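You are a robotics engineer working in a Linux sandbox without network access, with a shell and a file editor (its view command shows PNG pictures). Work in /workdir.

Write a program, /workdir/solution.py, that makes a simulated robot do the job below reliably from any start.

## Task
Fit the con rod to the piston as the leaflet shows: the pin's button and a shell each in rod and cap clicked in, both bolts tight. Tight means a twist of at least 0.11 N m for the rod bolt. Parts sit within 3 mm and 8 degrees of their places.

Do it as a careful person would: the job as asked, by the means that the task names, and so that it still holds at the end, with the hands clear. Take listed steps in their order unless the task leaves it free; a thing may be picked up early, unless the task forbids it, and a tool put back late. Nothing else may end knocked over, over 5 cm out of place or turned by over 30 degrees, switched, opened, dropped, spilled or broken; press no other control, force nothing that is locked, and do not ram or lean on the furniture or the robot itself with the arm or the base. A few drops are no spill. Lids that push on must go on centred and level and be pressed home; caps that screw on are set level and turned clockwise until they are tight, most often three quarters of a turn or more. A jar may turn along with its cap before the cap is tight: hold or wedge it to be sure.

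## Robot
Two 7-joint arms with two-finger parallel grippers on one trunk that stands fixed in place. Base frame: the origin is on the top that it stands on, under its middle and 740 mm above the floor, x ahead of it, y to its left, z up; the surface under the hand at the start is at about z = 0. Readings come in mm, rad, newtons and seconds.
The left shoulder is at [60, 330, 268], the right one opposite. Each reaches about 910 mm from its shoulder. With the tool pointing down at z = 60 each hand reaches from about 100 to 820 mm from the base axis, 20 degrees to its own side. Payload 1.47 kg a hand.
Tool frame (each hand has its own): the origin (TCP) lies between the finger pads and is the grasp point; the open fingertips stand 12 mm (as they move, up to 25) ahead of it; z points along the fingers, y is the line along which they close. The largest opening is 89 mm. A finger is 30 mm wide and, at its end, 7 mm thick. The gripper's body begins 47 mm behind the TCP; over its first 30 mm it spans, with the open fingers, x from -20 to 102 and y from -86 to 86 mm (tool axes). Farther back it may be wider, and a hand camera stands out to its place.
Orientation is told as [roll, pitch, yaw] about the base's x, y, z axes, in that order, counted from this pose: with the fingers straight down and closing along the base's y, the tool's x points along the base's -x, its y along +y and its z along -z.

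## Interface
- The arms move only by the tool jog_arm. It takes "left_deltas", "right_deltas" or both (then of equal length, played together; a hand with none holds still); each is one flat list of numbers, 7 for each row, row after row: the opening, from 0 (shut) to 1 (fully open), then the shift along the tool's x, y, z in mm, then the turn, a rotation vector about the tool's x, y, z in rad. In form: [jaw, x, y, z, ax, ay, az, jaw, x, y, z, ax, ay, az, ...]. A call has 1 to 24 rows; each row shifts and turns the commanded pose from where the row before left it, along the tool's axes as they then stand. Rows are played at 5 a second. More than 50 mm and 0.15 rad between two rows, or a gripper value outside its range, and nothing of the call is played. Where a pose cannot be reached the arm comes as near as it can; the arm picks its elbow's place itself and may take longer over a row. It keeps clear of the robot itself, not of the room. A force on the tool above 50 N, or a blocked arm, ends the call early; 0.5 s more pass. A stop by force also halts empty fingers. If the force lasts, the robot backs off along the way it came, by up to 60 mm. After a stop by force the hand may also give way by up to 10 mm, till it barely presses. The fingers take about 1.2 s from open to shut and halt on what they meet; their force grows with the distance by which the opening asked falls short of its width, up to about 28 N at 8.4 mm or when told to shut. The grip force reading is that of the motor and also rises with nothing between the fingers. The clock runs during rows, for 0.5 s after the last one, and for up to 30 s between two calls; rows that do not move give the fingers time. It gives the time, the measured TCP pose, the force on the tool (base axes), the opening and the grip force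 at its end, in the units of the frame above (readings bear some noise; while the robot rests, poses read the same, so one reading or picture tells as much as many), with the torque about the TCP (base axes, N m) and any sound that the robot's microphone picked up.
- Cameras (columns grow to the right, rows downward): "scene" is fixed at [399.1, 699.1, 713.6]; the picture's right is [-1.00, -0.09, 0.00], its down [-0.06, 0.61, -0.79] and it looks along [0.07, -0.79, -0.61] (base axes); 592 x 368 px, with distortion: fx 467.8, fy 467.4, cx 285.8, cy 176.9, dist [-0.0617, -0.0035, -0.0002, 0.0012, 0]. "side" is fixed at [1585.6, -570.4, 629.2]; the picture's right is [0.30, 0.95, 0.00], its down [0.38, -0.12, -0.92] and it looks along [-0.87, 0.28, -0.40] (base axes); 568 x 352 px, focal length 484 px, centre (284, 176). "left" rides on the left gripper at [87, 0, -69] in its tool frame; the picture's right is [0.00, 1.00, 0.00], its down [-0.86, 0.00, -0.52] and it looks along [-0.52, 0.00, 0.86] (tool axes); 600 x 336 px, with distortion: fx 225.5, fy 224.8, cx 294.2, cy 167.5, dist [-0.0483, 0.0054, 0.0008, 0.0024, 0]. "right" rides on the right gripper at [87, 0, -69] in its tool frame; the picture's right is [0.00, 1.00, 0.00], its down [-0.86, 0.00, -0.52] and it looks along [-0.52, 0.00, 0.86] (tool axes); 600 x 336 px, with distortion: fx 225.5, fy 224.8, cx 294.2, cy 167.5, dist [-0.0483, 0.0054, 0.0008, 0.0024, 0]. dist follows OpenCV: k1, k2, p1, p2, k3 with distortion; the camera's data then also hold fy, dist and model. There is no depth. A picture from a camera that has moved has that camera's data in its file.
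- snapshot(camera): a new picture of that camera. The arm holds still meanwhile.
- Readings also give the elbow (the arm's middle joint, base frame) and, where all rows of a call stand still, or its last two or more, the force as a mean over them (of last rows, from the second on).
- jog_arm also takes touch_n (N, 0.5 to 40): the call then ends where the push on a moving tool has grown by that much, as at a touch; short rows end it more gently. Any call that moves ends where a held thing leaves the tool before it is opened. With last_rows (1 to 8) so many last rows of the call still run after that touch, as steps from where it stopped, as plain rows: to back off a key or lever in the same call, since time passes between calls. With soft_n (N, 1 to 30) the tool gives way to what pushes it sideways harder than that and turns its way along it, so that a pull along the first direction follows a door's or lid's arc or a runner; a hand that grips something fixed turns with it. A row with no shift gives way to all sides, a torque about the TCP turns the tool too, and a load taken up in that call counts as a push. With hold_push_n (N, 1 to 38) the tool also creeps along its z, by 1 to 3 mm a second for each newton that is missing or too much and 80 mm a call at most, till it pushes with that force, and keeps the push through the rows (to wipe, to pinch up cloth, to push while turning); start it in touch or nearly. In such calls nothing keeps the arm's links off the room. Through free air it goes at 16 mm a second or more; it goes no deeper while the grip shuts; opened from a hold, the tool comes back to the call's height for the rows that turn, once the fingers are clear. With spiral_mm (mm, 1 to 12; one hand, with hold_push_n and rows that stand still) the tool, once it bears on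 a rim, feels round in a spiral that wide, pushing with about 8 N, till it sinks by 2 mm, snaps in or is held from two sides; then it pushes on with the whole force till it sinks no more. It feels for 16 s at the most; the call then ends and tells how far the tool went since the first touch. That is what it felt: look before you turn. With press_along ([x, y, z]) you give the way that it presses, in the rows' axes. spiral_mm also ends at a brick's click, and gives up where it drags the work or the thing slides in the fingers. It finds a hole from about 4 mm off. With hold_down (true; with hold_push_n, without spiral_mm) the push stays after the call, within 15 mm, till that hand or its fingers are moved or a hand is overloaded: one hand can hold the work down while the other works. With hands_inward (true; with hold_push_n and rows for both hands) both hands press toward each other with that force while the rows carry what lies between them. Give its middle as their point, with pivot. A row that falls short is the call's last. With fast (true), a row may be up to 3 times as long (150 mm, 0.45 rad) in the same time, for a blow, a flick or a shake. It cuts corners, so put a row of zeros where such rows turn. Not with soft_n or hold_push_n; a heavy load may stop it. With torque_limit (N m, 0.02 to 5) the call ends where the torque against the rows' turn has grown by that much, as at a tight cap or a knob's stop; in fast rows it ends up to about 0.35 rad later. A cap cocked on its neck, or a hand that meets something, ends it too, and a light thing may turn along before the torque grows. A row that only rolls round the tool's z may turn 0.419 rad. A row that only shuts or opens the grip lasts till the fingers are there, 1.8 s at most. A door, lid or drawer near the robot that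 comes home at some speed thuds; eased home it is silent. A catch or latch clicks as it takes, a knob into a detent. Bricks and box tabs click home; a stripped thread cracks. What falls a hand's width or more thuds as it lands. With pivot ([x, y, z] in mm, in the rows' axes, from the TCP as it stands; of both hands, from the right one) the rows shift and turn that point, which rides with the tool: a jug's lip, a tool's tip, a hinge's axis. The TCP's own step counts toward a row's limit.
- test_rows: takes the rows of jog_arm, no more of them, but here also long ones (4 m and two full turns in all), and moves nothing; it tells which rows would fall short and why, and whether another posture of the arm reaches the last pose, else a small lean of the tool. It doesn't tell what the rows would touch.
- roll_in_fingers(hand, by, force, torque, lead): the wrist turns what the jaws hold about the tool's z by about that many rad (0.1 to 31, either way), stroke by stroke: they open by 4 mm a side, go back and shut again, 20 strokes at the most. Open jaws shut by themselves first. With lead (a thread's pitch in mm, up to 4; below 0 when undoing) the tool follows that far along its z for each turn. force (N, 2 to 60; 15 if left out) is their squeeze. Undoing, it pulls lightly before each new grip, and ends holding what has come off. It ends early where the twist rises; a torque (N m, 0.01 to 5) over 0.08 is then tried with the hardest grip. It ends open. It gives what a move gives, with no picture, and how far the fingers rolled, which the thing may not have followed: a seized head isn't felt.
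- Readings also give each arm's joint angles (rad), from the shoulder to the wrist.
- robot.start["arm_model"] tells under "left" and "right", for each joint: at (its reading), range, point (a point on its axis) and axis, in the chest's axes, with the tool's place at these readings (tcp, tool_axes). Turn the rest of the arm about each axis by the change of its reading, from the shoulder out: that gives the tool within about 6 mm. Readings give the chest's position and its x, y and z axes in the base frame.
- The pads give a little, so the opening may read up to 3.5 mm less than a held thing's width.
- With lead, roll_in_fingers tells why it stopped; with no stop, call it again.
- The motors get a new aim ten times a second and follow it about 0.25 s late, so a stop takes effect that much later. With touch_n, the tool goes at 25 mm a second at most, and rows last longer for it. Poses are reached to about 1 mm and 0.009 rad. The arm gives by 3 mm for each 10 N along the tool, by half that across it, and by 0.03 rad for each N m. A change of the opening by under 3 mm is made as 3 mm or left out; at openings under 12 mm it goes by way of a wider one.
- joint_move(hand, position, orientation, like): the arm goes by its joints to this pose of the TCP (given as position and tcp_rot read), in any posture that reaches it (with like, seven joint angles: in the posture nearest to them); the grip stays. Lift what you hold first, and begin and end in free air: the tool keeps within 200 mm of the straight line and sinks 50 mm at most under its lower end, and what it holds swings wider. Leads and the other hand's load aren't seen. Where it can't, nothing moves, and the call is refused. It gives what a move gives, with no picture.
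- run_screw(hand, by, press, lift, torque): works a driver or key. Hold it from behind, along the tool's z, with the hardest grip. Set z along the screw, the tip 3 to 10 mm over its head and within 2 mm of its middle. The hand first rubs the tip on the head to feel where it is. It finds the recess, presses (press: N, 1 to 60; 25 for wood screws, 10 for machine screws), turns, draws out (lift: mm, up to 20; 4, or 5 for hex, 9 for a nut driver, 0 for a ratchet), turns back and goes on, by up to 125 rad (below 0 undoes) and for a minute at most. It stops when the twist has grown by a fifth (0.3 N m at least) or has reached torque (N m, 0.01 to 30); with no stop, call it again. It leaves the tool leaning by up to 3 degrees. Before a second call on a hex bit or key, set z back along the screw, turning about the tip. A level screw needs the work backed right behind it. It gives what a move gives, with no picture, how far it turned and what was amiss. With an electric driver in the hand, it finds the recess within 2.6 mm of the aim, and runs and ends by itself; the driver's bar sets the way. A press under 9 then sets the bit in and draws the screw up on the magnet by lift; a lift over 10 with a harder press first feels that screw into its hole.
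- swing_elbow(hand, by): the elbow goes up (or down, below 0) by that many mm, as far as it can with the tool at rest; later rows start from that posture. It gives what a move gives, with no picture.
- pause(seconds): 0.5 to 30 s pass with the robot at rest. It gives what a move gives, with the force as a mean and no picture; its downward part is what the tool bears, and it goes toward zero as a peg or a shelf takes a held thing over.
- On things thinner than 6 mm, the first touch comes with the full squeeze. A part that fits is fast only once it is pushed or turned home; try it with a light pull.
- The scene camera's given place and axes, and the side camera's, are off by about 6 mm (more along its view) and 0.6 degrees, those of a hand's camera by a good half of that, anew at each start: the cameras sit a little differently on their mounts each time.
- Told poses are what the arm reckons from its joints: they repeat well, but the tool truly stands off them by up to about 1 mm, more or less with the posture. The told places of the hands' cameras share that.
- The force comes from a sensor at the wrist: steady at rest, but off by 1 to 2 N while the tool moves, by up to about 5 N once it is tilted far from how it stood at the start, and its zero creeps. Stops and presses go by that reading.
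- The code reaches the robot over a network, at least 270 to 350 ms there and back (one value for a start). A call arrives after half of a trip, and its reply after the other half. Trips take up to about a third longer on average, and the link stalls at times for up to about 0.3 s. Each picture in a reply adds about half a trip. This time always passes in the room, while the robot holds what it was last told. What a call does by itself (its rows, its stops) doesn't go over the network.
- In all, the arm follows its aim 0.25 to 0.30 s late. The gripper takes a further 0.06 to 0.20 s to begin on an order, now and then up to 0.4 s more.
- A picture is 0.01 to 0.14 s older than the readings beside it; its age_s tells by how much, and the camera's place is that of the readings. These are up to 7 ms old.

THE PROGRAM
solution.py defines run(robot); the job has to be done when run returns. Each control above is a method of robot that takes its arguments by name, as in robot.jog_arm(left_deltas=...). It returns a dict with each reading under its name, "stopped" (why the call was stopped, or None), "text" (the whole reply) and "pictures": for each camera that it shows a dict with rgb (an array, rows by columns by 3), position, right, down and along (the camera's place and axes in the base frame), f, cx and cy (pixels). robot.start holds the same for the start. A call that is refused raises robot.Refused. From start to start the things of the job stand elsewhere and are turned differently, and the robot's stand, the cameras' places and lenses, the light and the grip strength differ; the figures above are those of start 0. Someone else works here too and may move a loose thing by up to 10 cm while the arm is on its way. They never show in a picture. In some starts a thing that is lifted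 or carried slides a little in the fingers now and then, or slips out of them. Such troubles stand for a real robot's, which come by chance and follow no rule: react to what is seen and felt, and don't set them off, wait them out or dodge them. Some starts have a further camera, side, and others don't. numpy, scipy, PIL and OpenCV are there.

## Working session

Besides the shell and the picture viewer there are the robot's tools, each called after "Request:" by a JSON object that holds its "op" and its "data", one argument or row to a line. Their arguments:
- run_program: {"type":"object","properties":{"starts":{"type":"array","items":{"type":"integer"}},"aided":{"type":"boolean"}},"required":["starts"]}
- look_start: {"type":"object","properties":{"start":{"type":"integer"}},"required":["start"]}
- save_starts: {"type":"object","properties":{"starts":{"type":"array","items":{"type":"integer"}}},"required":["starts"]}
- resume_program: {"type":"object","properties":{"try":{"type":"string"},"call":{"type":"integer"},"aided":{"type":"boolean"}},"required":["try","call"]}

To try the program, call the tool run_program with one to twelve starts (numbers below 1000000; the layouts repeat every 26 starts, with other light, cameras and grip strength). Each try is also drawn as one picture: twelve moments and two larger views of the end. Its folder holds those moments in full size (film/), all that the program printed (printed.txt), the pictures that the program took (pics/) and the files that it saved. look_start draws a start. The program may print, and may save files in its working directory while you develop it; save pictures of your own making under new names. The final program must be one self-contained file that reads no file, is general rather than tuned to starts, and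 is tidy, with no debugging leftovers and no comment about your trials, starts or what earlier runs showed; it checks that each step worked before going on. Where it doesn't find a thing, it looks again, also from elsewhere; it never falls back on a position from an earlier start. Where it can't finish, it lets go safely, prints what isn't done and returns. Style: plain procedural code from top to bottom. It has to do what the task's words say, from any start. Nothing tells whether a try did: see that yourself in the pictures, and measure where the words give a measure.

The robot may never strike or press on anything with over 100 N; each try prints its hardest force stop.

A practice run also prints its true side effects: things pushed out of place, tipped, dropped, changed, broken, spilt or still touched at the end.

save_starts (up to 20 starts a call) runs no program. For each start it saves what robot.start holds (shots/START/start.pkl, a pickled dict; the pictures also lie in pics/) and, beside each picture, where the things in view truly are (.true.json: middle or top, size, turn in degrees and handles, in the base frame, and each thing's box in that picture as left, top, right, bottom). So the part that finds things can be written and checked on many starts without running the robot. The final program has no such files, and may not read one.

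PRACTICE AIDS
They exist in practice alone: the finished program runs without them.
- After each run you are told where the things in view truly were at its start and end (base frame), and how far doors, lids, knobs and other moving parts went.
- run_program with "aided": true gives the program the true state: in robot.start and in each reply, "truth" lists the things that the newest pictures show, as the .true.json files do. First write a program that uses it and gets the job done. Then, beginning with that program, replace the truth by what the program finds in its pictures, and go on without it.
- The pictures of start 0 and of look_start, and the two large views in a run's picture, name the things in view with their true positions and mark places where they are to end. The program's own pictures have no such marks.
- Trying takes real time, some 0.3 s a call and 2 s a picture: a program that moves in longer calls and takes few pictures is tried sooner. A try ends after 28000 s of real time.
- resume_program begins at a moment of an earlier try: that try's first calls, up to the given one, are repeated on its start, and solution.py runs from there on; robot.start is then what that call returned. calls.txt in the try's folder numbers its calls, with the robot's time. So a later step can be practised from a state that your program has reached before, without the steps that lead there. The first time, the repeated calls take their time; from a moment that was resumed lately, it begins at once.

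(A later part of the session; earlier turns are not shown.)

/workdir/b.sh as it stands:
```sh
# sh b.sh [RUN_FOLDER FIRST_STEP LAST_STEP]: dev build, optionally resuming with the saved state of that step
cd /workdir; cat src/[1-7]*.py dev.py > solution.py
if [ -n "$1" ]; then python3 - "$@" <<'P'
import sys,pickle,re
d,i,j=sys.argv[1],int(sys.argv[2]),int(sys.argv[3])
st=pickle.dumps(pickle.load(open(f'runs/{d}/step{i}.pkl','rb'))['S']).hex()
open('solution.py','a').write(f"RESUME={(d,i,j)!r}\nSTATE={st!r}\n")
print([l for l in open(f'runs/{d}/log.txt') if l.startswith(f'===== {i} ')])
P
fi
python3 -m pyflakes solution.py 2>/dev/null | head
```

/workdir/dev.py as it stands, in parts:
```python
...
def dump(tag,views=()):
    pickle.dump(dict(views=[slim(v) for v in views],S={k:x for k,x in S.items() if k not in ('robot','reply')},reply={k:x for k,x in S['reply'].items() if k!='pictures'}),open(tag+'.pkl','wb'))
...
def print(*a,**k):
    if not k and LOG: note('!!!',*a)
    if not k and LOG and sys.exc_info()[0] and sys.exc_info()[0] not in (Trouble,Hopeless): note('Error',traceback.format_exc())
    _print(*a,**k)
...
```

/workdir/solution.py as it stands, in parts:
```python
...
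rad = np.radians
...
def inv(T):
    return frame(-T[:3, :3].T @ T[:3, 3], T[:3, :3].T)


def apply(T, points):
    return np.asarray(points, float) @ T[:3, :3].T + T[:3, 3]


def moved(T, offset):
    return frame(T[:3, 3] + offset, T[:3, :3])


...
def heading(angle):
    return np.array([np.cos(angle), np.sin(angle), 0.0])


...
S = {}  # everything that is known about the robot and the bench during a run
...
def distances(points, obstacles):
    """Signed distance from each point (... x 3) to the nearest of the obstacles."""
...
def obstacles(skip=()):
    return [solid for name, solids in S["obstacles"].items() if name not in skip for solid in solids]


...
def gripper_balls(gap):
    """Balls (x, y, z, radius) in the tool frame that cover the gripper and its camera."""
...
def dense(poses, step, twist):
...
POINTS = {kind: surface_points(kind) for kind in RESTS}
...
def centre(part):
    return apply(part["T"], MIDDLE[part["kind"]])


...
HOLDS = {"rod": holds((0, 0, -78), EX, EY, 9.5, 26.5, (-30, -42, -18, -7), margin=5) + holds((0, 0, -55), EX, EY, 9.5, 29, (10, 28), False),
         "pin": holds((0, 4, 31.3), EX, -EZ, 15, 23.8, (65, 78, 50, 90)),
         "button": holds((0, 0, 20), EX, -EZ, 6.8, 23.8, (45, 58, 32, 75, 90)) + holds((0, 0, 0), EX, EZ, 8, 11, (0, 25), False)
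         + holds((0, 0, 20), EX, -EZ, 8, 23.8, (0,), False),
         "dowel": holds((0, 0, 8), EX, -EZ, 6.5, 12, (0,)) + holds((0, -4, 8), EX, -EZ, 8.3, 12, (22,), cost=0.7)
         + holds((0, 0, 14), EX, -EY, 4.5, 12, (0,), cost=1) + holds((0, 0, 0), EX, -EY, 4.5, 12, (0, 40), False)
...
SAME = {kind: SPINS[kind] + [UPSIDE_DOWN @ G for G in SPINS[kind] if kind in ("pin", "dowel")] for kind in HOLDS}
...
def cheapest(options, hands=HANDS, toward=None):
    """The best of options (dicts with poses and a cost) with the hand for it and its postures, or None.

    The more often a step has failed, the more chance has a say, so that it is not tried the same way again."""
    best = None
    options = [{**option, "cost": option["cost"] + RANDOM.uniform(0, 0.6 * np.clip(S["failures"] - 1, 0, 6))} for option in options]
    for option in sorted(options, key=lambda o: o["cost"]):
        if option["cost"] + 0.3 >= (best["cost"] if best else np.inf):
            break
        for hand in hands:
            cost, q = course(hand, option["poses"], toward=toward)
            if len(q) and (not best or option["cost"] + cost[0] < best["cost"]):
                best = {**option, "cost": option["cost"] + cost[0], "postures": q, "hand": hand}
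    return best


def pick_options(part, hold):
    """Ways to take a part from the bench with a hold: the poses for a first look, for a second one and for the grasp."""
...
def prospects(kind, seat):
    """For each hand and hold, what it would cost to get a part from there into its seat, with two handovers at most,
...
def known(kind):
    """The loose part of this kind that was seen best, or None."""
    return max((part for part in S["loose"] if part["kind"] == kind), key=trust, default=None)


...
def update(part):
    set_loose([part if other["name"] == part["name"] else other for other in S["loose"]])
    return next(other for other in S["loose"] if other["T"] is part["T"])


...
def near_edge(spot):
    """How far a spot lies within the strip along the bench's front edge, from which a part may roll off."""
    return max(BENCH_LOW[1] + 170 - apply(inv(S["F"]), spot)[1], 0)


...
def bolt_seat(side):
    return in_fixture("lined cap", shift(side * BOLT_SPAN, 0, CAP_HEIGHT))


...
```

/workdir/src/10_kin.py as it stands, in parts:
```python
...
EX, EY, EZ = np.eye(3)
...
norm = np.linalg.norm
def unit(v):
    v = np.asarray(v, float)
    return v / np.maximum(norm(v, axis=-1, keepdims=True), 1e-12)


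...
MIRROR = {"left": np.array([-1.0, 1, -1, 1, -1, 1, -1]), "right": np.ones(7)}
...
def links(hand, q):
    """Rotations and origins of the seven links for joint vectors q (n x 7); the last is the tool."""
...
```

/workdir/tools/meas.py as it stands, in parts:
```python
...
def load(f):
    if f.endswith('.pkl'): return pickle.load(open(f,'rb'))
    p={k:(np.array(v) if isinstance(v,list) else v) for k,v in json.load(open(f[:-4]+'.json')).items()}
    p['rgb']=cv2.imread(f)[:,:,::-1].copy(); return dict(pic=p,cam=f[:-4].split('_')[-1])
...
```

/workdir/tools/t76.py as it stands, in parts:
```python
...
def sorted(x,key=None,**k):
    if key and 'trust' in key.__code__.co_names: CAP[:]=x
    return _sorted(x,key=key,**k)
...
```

```bash
cd /workdir && cat src/10_kin.py | sed -n 60,168p; cat > tools/t90.py <<'E'
import glob,numpy as np,pickle
exec(open('src/10_kin.py').read())
np.set_printoptions(precision=2,suppress=True,linewidth=200)
rows=[]
for f in sorted(glob.glob('runs/04[6-9]*/jm.txt')+glob.glob('runs/05[1-9]*/jm.txt')+glob.glob('runs/06*/jm.txt')):
    prev={}
    for l in open(f):
        a=l.split(); h=a[1]; v=np.array(a[2:16],float); like,got=v[:7]*MIRROR[h],v[7:]*MIRROR[h]
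        rows.append((f[5:17],int(a[0]),h,like,got,prev.get(h),a[16:])); prev[h]=got
pickle.dump(rows,open('/tmp/jm.pkl','wb'))
print(len(rows))
for r in rows:
    d=np.abs(r[3]-r[4]).max()
    if d>0.5:
        Rs,ps=links(r[2],r[3][None]); print(r[0],r[1],r[2][0],r[3],'->',r[4],'%.1f'%d,'elbow',ps[3][0].round(),r[6])
E
python3 tools/t90.py
```

```text
    """The rotation with this z axis whose y axis lies nearest to y."""
    z = unit(z)
    x = unit(np.cross(y, z))
    return np.stack([x, np.cross(z, x), z], axis=1)


def heading(angle):
    return np.array([np.cos(angle), np.sin(angle), 0.0])


def gap_between(A, B):
    return norm(A[:3, 3] - B[:3, 3]), norm(rotvec(A[:3, :3].T @ B[:3, :3]))


def blend(A, B, s):
    R = A[:3, :3] @ rot(s * rotvec(A[:3, :3].T @ B[:3, :3]))
    return frame((1 - s) * A[:3, 3] + s * B[:3, 3], R)


# ----------------------------------------------------------------------------------------------
# Arm kinematics. Joint vectors are in the right arm's sense; MIRROR converts the left arm's.
# ----------------------------------------------------------------------------------------------
MIRROR = {"left": np.array([-1.0, 1, -1, 1, -1, 1, -1]), "right": np.ones(7)}
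SHOULDER = {"left": np.array([60.0, 330, 268]), "right": np.array([60.0, -330, 268])}
UPPER_ARM = np.array([52.5, 0, 293.0])
FOREARM = np.array([-77.5, 0, 342.5])
WRIST = np.array([-76.0, 0, 246.8])
FLANGE_TO_TOOL = np.diag([-1.0, -1.0, 1.0])
Q_LOW = np.array([-3.054, -2.024, -3.054, -0.052, -3.054, -1.658, -3.054])
Q_HIGH = np.array([3.054, 2.059, 3.054, 3.159, 3.054, 3.106, 3.054])


def about(axis, angles):
    """Rotations about y (axis 1) or z (axis 2) for an array of angles."""
    c, s = np.cos(angles), np.sin(angles)
    R = np.zeros(np.shape(angles) + (3, 3))
    i, j = (2, 0) if axis == 1 else (0, 1)
    R[..., axis, axis] = 1
    R[..., i, i] = R[..., j, j] = c
    R[..., i, j], R[..., j, i] = -s, s
    return R


def links(hand, q):
    """Rotations and origins of the seven links for joint vectors q (n x 7); the last is the tool."""
    R, Rs = np.eye(3), []
    for i, axis in enumerate((2, 1, 2, 1, 2, 1, 2)):
        R = R @ about(axis, q[:, i])
        Rs.append(R)
    Rs[6] = Rs[6] @ FLANGE_TO_TOOL
    shoulder = np.broadcast_to(SHOULDER[hand], (len(q), 3))
    elbow = shoulder + Rs[2] @ UPPER_ARM
    wrist = elbow + Rs[3] @ FOREARM
    return Rs, [shoulder, shoulder, shoulder, elbow, wrist, wrist, wrist + Rs[5] @ WRIST]


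def tool_pose(hand, q):
    Rs, ps = links(hand, np.asarray(q)[None])
    return frame(ps[6][0], Rs[6][0])


def postures(hand, T, count=48):
    """All joint vectors that reach the tool pose T, sampled over the last joint."""
    q7 = np.linspace(Q_LOW[6] + 0.05, Q_HIGH[6] - 0.05, count)
    R6 = T[:3, :3] @ FLANGE_TO_TOOL @ about(2, -q7)
    reach = T[:3, 3] - R6 @ WRIST - SHOULDER[hand]
    a, b = norm(UPPER_ARM), norm(FOREARM)
    bend = (norm(reach, axis=1) ** 2 - a * a - b * b) / (2 * a * b)
    straight = np.arctan2(UPPER_ARM[0], UPPER_ARM[2]) - np.arctan2(FOREARM[0], FOREARM[2])
    q4 = straight + np.arccos(np.clip(bend, -1, 1))
    local = unit(UPPER_ARM + about(1, q4) @ FOREARM)
    lean = q4 - np.arctan2(local[:, 0], local[:, 2])
    w, y6 = unit(reach), R6[:, :, 1]
    along = np.sum(w * y6, axis=1)
    e1 = unit(y6 - along[:, None] * w)
    c = -along / np.tan(lean) / np.sqrt(np.maximum(1 - along ** 2, 1e-12))
    valid = (np.abs(bend) < 1) & (np.abs(c) < 1)
    found = []
    for side in (1, -1):
        n = c[:, None] * e1 + side * np.sqrt(np.maximum(1 - c * c, 0))[:, None] * np.cross(w, e1)
        R3 = np.stack([n, np.cross(w, n), w], axis=2) @ about(1, lean - q4)
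        R56 = np.swapaxes(R3 @ about(1, q4), 1, 2) @ R6
        q5 = np.arctan2(-R56[:, 0, 1], R56[:, 1, 1])
        q6 = np.arctan2(-R56[:, 2, 0], R56[:, 2, 2])
        for s in (1, -1):
            q1 = np.arctan2(s * R3[:, 1, 2], s * R3[:, 0, 2])
            q2 = s * np.arccos(np.clip(R3[:, 2, 2], -1, 1))
            q3 = np.arctan2(s * R3[:, 2, 1], -s * R3[:, 2, 0])
            found.append(np.stack([q1, q2, q3, q4, q5, q6, q7], axis=1)[valid])
    q = np.concatenate(found)
    return q[joint_room(q) > 0.03]


def joint_room(q):
    return np.minimum(q - Q_LOW, Q_HIGH - q).min(axis=-1)


def follow(hand, q, T):
    """Where the joints q (n x 7) go when the tool is led to a nearby pose T by the least motion."""
    for _ in range(3):
        Rs, ps = links(hand, q)
        spin = np.stack([Rs[i][:, :, a] for i, a in enumerate((2, 1, 2, 1, 2, 1, 2))], axis=1)
        arm = ps[6][:, None] - np.stack(ps, axis=1)
        J = np.swapaxes(np.concatenate([np.cross(spin, arm) / 300, spin], axis=2), 1, 2)
        twist = 0.5 * np.cross(Rs[6], T[:3, :3][None], axis=1).sum(axis=2)
        error = np.concatenate([(T[:3, 3] - ps[6]) / 300, twist], axis=1)
        step = np.linalg.solve(J @ np.swapaxes(J, 1, 2) + 1e-4 * np.eye(6), error[:, :, None])
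        q = q + (np.swapaxes(J, 1, 2) @ step)[:, :, 0]
    return q, norm(error, axis=1) < 0.004
13294
046_start175 321 r [ 1.69 -0.96 -0.23  2.13  0.34  0.8   0.33] -> [ 2.68 -0.75 -0.41  1.44  2.54 -1.11 -2.13] 2.5 elbow [  96. -539.  477.] ['84.0', '34.0']
046_start175 323 r [ 2.12 -0.61 -0.57  1.86  1.19  0.05 -0.2 ] -> [ 2.8  -0.83 -0.69  1.5   1.96 -0.48 -1.41] 1.2 elbow [ 153. -427.  534.] ['76.0', '61.0']
046_start175 580 r [ 1.98 -0.74  1.24  2.71 -1.09  2.08  1.3 ] -> [ 2.71 -0.24  0.59  2.65 -1.15  2.57  1.56] 0.7 elbow [  88. -520.  495.] ['34.0', '33.0']
046_start178 163 l [-1.6  -0.94  0.24  2.01 -2.8   1.43  1.95] -> [-1.7  -0.44  0.4   1.57  0.27 -1.52 -1.27] 3.2 elbow [ 78. 536. 482.] ['75.0', '11.0']
046_start181 366 r [-0.57 -0.82  0.99  2.04 -0.53  0.1   2.38] -> [-0.35 -0.59  0.92  1.96 -1.13  0.29  2.8 ] 0.6 elbow [ -80. -187.  488.] ['61.0', '81.0']
048_start185 85 r [-0.72 -0.91  0.06  2.27  0.48  0.93 -1.43] -> [-1.65 -0.54  0.39  1.75 -2.15 -1.33  1.28] 2.7 elbow [ -88. -197.  489.] ['52.0', '24.0']
048_start193 427 l [ 0.45  0.94 -0.65  2.55  1.35 -1.09  0.8 ] -> [ 1.22  1.75 -1.39  2.8  -0.53 -0.17  2.83] 2.0 elbow [310. 415. 406.] ['35.0', '15.0']
049_start220 340 r [-0.45 -0.91  0.55  1.77 -0.72 -0.29  1.26] -> [ 0.7  -0.53  0.3   1.66 -2.02  0.46  1.76] 1.3 elbow [-112. -216.  483.] ['41.0', '23.0']
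049_start224 781 r [ 2.51 -1.22 -1.1   1.87  2.12  1.65 -0.89] -> [ 2.07 -0.41 -1.26  1.95  2.99  2.1  -0.32] 0.9 elbow [ 303. -450.  391.] ['54.0', '54.0']
049_start224 1055 r [ 2.46  0.76 -1.51  2.45  2.03 -0.98  1.54] -> [ 0.36 -0.68  0.65  2.73 -1.33  1.28 -1.84] 3.4 elbow [ -66. -160.  477.] ['32.0', '2.0']
049_start224 1394 r [ 2.01 -1.21 -1.1   2.17  1.41  1.44 -1.09] -> [ 1.24 -0.29 -0.92  2.2   2.08  2.35 -0.95] 0.9 elbow [ 216. -549.  395.] ['49.0', '43.0']
049_start224 1542 r [ 1.45  0.01 -1.33  2.76  0.69  1.63 -0.04] -> [ 0.9  -0.01 -0.79  2.76  0.69  1.62 -0.03] 0.5 elbow [ 112. -322.  561.] ['54.0', '54.0']
049_start228 68 r [-0.26 -0.32  0.25  1.84  1.23  0.55  0.04] -> [-0.83  0.97  2.39  1.29  1.6  -1.1  -1.52] 2.1 elbow [  22. -306.  562.] ['70.0', '35.0']
049_start230 147 l [-1.81 -0.96 -0.13  1.5  -0.67  0.08 -1.33] -> [-0.53 -0.9   0.24  1.45 -2.14  1.02 -1.13] 1.5 elbow [103. 536. 479.] ['77.0', '82.0']
049_start233 379 r [-0.95 -0.9   0.31  1.8  -1.29  0.05  2.2 ] -> [ 0.09 -0.71  0.13  1.8  -1.91  0.74  2.18] 1.0 elbow [ -42. -159.  489.] ['60.0', '-22.0']
049_start233 471 r [ 1.42  0.02 -0.77  2.29 -0.36  1.14 -0.72] -> [ 0.81  0.02 -0.15  2.28 -0.37  1.15 -0.72] 0.6 elbow [ 103. -292.  560.] ['81.0', '81.0']
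051_start278 373 r [-0.37  0.69  0.65  2.8  -1.32 -1.21  0.59] -> [ 1.53 -1.41 -1.22  2.99  0.24 -0.24 -0.52] 2.1 elbow [ 276. -381.  467.] ['30.0', '-32.0']
```

```bash
cd /workdir && cat > tools/t91.py <<'E'
import glob,numpy as np,pickle
exec(open('src/10_kin.py').read())
np.set_printoptions(precision=2,suppress=True,linewidth=200)
rows=[]
for f in sorted(glob.glob('runs/0*/jm.txt')):
    prev={}
    for l in open(f):
        a=l.split(); h=a[1]; v=np.array(a[2:16],float); like,got=v[:7]*MIRROR[h],v[7:]*MIRROR[h]
        rows.append((f[5:17],int(a[0]),h,like,got,prev.get(h,like))); prev[h]=got
L=np.array([r[3] for r in rows]); G=np.array([r[4] for r in rows]); P=np.array([r[5] for r in rows])
_,u=np.unique(L.round(2),axis=0,return_index=True); L,G,P=L[u],G[u],P[u]; rows=[rows[i] for i in u]
Rs,ps=links('right',L); Rg,pg=links('right',G)
far=(norm(ps[3]-pg[3],axis=1)>50)|(np.abs(L-G)[:,4:].max(axis=1)>1.2)
print(len(L),far.sum())
e=ps[3]-ps[0]; w=ps[4]-ps[0]; t=ps[6]-ps[0]
wu=unit(w); up=unit(EZ-wu*wu[:,2:3]); side=np.cross(wu,up); sw=np.arctan2((e*side).sum(1),(e*up).sum(1))
feat={'ez':ps[3][:,2],'swivel':sw,'abs swivel':abs(sw),'wz':ps[4][:,2],'tz':ps[6][:,2],'toolz':Rs[6][:,2,2],'wr':norm(w[:,:2],axis=1),'tr':norm(t[:,:2],axis=1),
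 'back':-(e[:,:2]*unit(t[:,:2])).sum(1),'step':np.abs(L-P).max(axis=1),**{'q%d'%(i+1):L[:,i] for i in range(7)},'aq6':abs(L[:,5]),'drift':np.zeros(len(L))}
for k,v in feat.items():
    if k=='drift': continue
    edges=np.percentile(v,[0,1,3,10,30,50,70,90,97,99,100]); i=np.clip(np.digitize(v,edges)-1,0,9)
    print('%-10s'%k,' '.join('%.2f:%d'%(edges[j],far[i==j].sum()) for j in range(10)))
pickle.dump((L,G,P,far,feat,rows),open('/tmp/jm.pkl','wb'))
E
python3 tools/t91.py
```

```text
26247 81
ez         288.31:8 410.46:12 442.39:25 480.51:24 514.33:6 538.95:2 554.85:3 563.35:0 565.00:0 565.44:1
swivel     -3.14:20 -1.25:12 -0.92:8 -0.64:5 -0.20:4 -0.03:1 0.07:4 0.44:4 0.91:10 1.28:13
abs swivel 0.00:0 0.00:0 0.00:1 0.02:0 0.08:7 0.19:2 0.40:14 0.80:18 1.12:28 1.69:11
wz         99.01:4 234.56:0 280.05:6 341.85:2 403.16:6 490.34:13 569.35:25 670.32:18 750.83:7 830.03:0
tz         53.29:0 90.90:0 106.81:1 137.05:4 206.05:6 281.76:0 357.21:9 471.13:37 653.98:17 877.92:7
toolz      -1.00:0 -1.00:1 -1.00:0 -1.00:2 -0.95:2 -0.86:5 -0.69:20 -0.32:28 0.07:11 0.44:12
wr         3.26:2 82.46:3 120.65:11 195.52:16 260.60:12 314.09:10 384.74:24 489.97:3 546.13:0 579.98:0
tr         18.17:6 122.94:1 150.77:6 202.28:14 306.20:13 380.66:12 451.18:15 553.67:8 633.99:3 691.89:3
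back       -291.60:2 -234.58:3 -207.47:4 -162.28:21 -71.28:12 -4.07:11 52.87:13 121.25:7 180.87:7 219.66:1
step       0.00:0 0.05:0 0.12:2 0.29:18 0.42:20 0.54:32 0.72:7 1.10:0 1.28:2 1.37:0
q1         -2.95:4 -2.12:11 -1.58:6 -1.13:15 -0.46:9 -0.04:8 0.45:11 1.29:10 2.10:6 2.59:1
q2         -1.48:7 -1.12:14 -0.97:21 -0.82:11 -0.53:3 -0.26:3 0.13:3 0.54:9 0.76:4 0.96:6
q3         -2.93:3 -2.19:6 -1.80:9 -0.98:17 -0.23:7 0.09:10 0.41:14 0.86:10 1.31:3 1.70:2
q4         0.20:6 0.77:0 1.07:6 1.47:31 1.88:14 2.12:10 2.36:5 2.66:4 2.82:4 2.89:1
q5         -2.93:1 -2.48:2 -1.98:13 -0.93:14 -0.24:10 0.04:7 0.34:15 1.20:19 2.23:0 2.60:0
q6         -1.45:0 -1.24:5 -1.00:8 -0.27:21 1.06:11 1.43:10 1.68:16 1.99:8 2.21:1 2.37:1
q7         -2.92:2 -2.67:0 -2.56:5 -2.12:16 -0.82:5 0.04:28 1.11:18 2.31:3 2.58:2 2.67:2
aq6        0.00:2 0.06:2 0.18:11 0.56:15 1.11:15 1.43:10 1.68:16 1.99:8 2.21:1 2.37:1
```

```bash
cd /workdir && cat > tools/t92.py <<'E'
import numpy as np,pickle
exec(open('src/10_kin.py').read())
np.set_printoptions(precision=3,suppress=True,linewidth=200)
L,G,P,far,feat,rows=pickle.load(open('/tmp/jm.pkl','rb'))
Rs,ps=links('right',L)
spin=np.stack([Rs[i][:,:,a] for i,a in enumerate((2,1,2,1,2,1,2))],axis=1); arm=ps[6][:,None]-np.stack(ps,axis=1)
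J=np.swapaxes(np.concatenate([np.cross(spin,arm)/300,spin],axis=2),1,2)
U,sv,Vt=np.linalg.svd(J); n=Vt[:,-1]
dez=(links('right',L+1e-4*n)[1][3]-ps[3])/1e-4
n=n*np.sign(dez[:,2:3]+1e-12); dez=dez*np.sign(dez[:,2:3]+1e-12)
d=((G-L)*n).sum(1); ok=~far&(np.abs(G-L).max(1)<0.5)
print('drift pct',np.percentile(d[ok],[1,10,30,50,70,90,99]))
for name,X in {'home':np.c_[n,n*L],'elbow':dez/300,'both':np.c_[n,n*L,dez/300],'step':((L-P)*n).sum(1)[:,None],'all':np.c_[n,n*L,dez/300,((L-P)*n).sum(1)]}.items():
    c=np.linalg.lstsq(X[ok],d[ok],rcond=None)[0]; r=d[ok]-X[ok]@c; p=np.abs(X@c)
    print(name,'R2 %.2f'%(1-r.var()/d[ok].var()),c,'far pct',np.percentile([(p<x).mean() for x in p[far]],[10,25,50,75]))
print('sv',np.percentile([(sv[:,5]<x).mean() for x in sv[far,5]],[10,25,50,75,90]))
print('dez',np.percentile([(dez[:,2]<x).mean() for x in dez[far,2]],[10,25,50,75,90]))
new=np.array([r[0]>='046' for r in rows])
for k in ('abs swivel','tz','toolz','ez'): print(k,feat[k][far&new].round(2))
for s in (0.6,0.8,1.0,1.2):
  for tz in (0,350,420):
    m=(feat['abs swivel']>s)&(feat['tz']>tz); print(s,tz,'share %.3f'%m[new].mean(),'far',far[m&new].sum(),'of',far[new].sum(),'| all',far[m].sum())
E
python3 tools/t92.py
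```

```text
drift pct [-0.167 -0.049 -0.008  0.013  0.039  0.088  0.219]
home R2 0.29 [ 0.001  0.014  0.003  0.016  0.002  0.045 -0.001 -0.044 -0.045 -0.051 -0.028 -0.045 -0.036 -0.038] far pct [0.15  0.316 0.632 0.864]
elbow R2 0.00 [-0.046 -0.004  0.075] far pct [0.273 0.604 0.842 0.955]
both R2 0.29 [ 0.002  0.012  0.005  0.016  0.001  0.045 -0.001 -0.046 -0.187 -0.05  -0.024 -0.045 -0.037 -0.038  0.011  0.003 -0.172] far pct [0.174 0.364 0.681 0.88 ]
step R2 0.11 [-0.078] far pct [0.153 0.307 0.575 0.77 ]
all R2 0.34 [ 0.002  0.011  0.004  0.026  0.001  0.044 -0.003 -0.043 -0.178 -0.045 -0.023 -0.041 -0.033 -0.035  0.013  0.002 -0.163 -0.051] far pct [0.216 0.404 0.681 0.892]
sv [0.027 0.175 0.335 0.633 0.795]
dez [0.31  0.604 0.885 0.953 0.977]
abs swivel [1.14 1.19 2.59 1.18 0.95 1.02 0.14 1.3  0.15 0.98 1.36 0.47 0.13 0.62 0.63 0.8  0.72 1.38 0.64 0.77 1.51]
tz [ 557.07  723.16 1051.03  735.98  963.81  545.35  110.36  896.45  543.01  600.    880.38  210.21  634.56  169.94  539.27  663.47  450.85  674.22  744.93  371.54  786.97]
toolz [ 0.05  0.23  0.81  0.32  0.94 -0.31 -0.74  0.59 -0.59  0.02  0.6  -0.02 -0.18 -0.01 -0.04 -0.31  0.57  0.75  0.23  0.03  0.93]
ez [477.81 480.83 478.88 481.84 482.   489.09 529.13 489.26 489.01 488.14 482.96 466.61 562.25 406.22 497.32 476.87 494.99 394.95 533.69 477.25 391.19]
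0.6 0 share 0.192 far 17 of 21 | all 67
0.6 350 share 0.099 far 16 of 21 | all 62
0.6 420 share 0.062 far 15 of 21 | all 60
0.8 0 share 0.104 far 12 of 21 | all 57
0.8 350 share 0.062 far 12 of 21 | all 56
0.8 420 share 0.043 far 12 of 21 | all 55
1.0 0 share 0.045 far 9 of 21 | all 49
1.0 350 share 0.032 far 9 of 21 | all 49
1.0 420 share 0.029 far 9 of 21 | all 48
1.2 0 share 0.022 far 5 of 21 | all 34
1.2 350 share 0.019 far 5 of 21 | all 34
1.2 420 share 0.019 far 5 of 21 | all 33
```

```bash
cd /workdir && sh b.sh && cat > /tmp/t.py <<'E'
import pickle,time,glob
exec(open('solution.py').read().split('# ---------------- development')[0])
for n in sorted(glob.glob('runs/051_start278/views/*.pkl')):
    k=int(n[-7:-4])
    if k not in (467,484,499,531,542): continue
    d=pickle.load(open(n,'rb')); S.clear(); S.update(d['S']); S['reply']=d['reply']
    part=known('bolt'); others=obstacles([part['name']]); points=apply(part['T'],POINTS['bolt'][:300]); axis=part['T'][:3,2]*[1,1,0]
    print(k,centre(part).round(),axis.round(2)); t=time.time(); out=[]
    for a in range(0,360,30):
        way=70*heading(rad(a)); room=distances(points+np.linspace(0,1,8)[:,None,None]*way,others).min(axis=1)
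        if room.min()<=min(room[0],0)-1: continue
        cost=max(4-room[-1]/25,0)+norm(centre(part)+way-(380,0,0))/100+near_edge(centre(part)+way)/30+norm(np.cross(way,axis))/35
        g=[min([o['cost'] for h in HOLDS['bolt'] for o in pick_options({**part,'T':moved(part['T'],way*s)},h)],default=9) for s in (1,)]
        out.append('%d:%.1f/%.1f'%(a,cost,g[0]))
    print('  ',' '.join(out),'%.1fs'%(time.time()-t))
E
python3 /tmp/t.py; ls runs/051_start278/views | tail -22 | tr '\n' ' '
```

```text
467 [ 360. -195.    6.] [0.54 0.84 0.  ]
   60:4.6/0.0 90:5.9/0.0 120:6.9/0.0 150:7.7/0.8 180:7.4/1.5 210:6.2/0.0 1.9s
484 [ 374. -182.    6.] [0.65 0.76 0.  ]
   60:4.7/0.0 120:6.3/0.0 150:7.4/0.0 180:6.8/0.2 210:6.0/0.0 1.7s
499 [ 409. -144.    7.] [0.96 0.27 0.  ]
   30:5.8/0.0 60:6.9/0.0 150:6.3/1.7 180:5.7/0.0 1.2s
531 [ 396. -149.    6.] [0.82 0.56 0.  ]
   30:5.7/0.0 60:5.8/0.0 150:6.3/0.0 180:6.4/0.0 210:5.1/0.0 1.5s
542 [ 379. -174.    6.] [-0.68 -0.72  0.  ]
   60:4.7/0.0 90:6.3/0.0 120:6.6/0.0 150:7.4/9.0 180:6.7/0.2 210:5.6/0.0 2.1s
440.pkl 446.pkl 457.pkl 467.pkl 478.pkl 484.pkl 495.pkl 499.pkl 519.pkl 531.pkl 539.pkl 542.pkl 551.pkl 556.pkl 558.pkl 563.pkl 569.pkl 583.pkl 591.pkl 608.pkl 618.pkl 635.pkl 
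```

```bash
cd /workdir && cat > /tmp/t.py <<'E'
import pickle,time,glob
exec(open('solution.py').read().split('# ---------------- development')[0])
for k in (484,499,531,542):
    d=pickle.load(open(f'runs/051_start278/views/{k}.pkl','rb')); S.clear(); S.update(d['S']); S['reply']=d['reply']; S['failures']=0
    part=known('bolt'); seat=bolt_seat(1)(); on=prospects('bolt',seat)
    print(k,centre(part).round(),{(h[0],n):round(c,1) for (h,n),(c,_) in on.items() if c<99})
    print('   ',[(n,[round(o['cost'],1) for o in pick_options(part,h)][:3]) for n,h in enumerate(HOLDS['bolt']) if pick_options(part,h)])
    for dz in (0,):
      for n,h in enumerate(HOLDS['bolt'][::2]):
        for G in SAME['bolt']:
            g=part['T']@G@inv(h['part'])
            if g[2,2]<-.45 and abs(g[2,1])<.2:
                st=np.array(dense([moved(g,110*EZ),g],12,.1)); b=gripper_balls(h['open']); 
                print('      ',2*n,[ (name[:6],round(float((distances(st[:,None,:3,3]+b[:,:3]@np.swapaxes(st[:,:3,:3],1,2),sol)-b[:,3]).min()))) for name,sol in S['obstacles'].items() if name!=part['name'] and (distances(st[:,None,:3,3]+b[:,:3]@np.swapaxes(st[:,:3,:3],1,2),sol)-b[:,3]).min()<2],end='')
    print()
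E
python3 /tmp/t.py
```

```text
484 [ 374. -182.    6.] {('l', 0): np.float64(0.8), ('r', 0): np.float64(0.2), ('l', 1): np.float64(0.9), ('r', 1): np.float64(0.2), ('l', 2): np.float64(1.1), ('r', 2): np.float64(0.5), ('l', 3): np.float64(1.1), ('r', 3): np.float64(0.4), ('l', 4): np.float64(1.3), ('r', 4): np.float64(0.7), ('l', 5): np.float64(1.3), ('r', 5): np.float64(0.7), ('l', 6): np.float64(1.6), ('r', 6): np.float64(0.9), ('l', 7): np.float64(1.6), ('r', 7): np.float64(0.9)}
    []
       0 [('posts', -8)]       2 [('posts', -8)]       4 [('posts', -8)]       6 [('posts', -14)]       8 [('posts', -24)]       10 [('posts', -18)]
499 [ 409. -144.    7.] {('l', 0): np.float64(0.8), ('r', 0): np.float64(0.2), ('l', 1): np.float64(0.9), ('r', 1): np.float64(0.3), ('l', 2): np.float64(1.1), ('r', 2): np.float64(0.4), ('l', 3): np.float64(1.1), ('r', 3): np.float64(0.4), ('l', 4): np.float64(1.3), ('r', 4): np.float64(0.8), ('l', 5): np.float64(1.3), ('r', 5): np.float64(0.8), ('l', 6): np.float64(1.6), ('r', 6): np.float64(0.9), ('l', 7): np.float64(1.6), ('r', 7): np.float64(0.9)}
    []
       0 [('posts', -4)]       2 [('posts', -6)]       4 [('posts', -3)]       6 [('posts', -6)]       8 [('posts', -10)]       10 [('posts', -8)]
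531 [ 396. -149.    6.] {('l', 0): np.float64(0.8), ('r', 0): np.float64(0.2), ('l', 1): np.float64(0.9), ('r', 1): np.float64(0.2), ('l', 2): np.float64(1.1), ('r', 2): np.float64(0.4), ('l', 3): np.float64(1.1), ('r', 3): np.float64(0.4), ('l', 4): np.float64(1.3), ('r', 4): np.float64(0.7), ('l', 5): np.float64(1.3), ('r', 5): np.float64(0.7), ('l', 6): np.float64(1.6), ('r', 6): np.float64(0.9), ('l', 7): np.float64(1.6), ('r', 7): np.float64(0.8)}
    []
       0 [('posts', -6)]       2 [('posts', -6)]       4 [('posts', -5)]       6 [('posts', -7)]       8 [('posts', -13)]       10 [('posts', -15)]
542 [ 379. -174.    6.] {('l', 0): np.float64(0.8), ('r', 0): np.float64(0.2), ('l', 1): np.float64(0.9), ('r', 1): np.float64(0.2), ('l', 2): np.float64(1.1), ('r', 2): np.float64(0.4), ('l', 3): np.float64(1.1), ('r', 3): np.float64(0.4), ('l', 4): np.float64(1.3), ('r', 4): np.float64(0.7), ('l', 5): np.float64(1.3), ('r', 5): np.float64(0.7), ('l', 6): np.float64(1.6), ('r', 6): np.float64(0.9), ('l', 7): np.float64(1.6), ('r', 7): np.float64(0.9)}
    []
       0 [('posts', -8)]       2 [('posts', -8)]       4 [('posts', -8)]       6 [('posts', -19)]       8 [('posts', -21)]       10 [('posts', -12)]
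```

```bash
cd /workdir && sh b.sh
```

```text
(no output)
```

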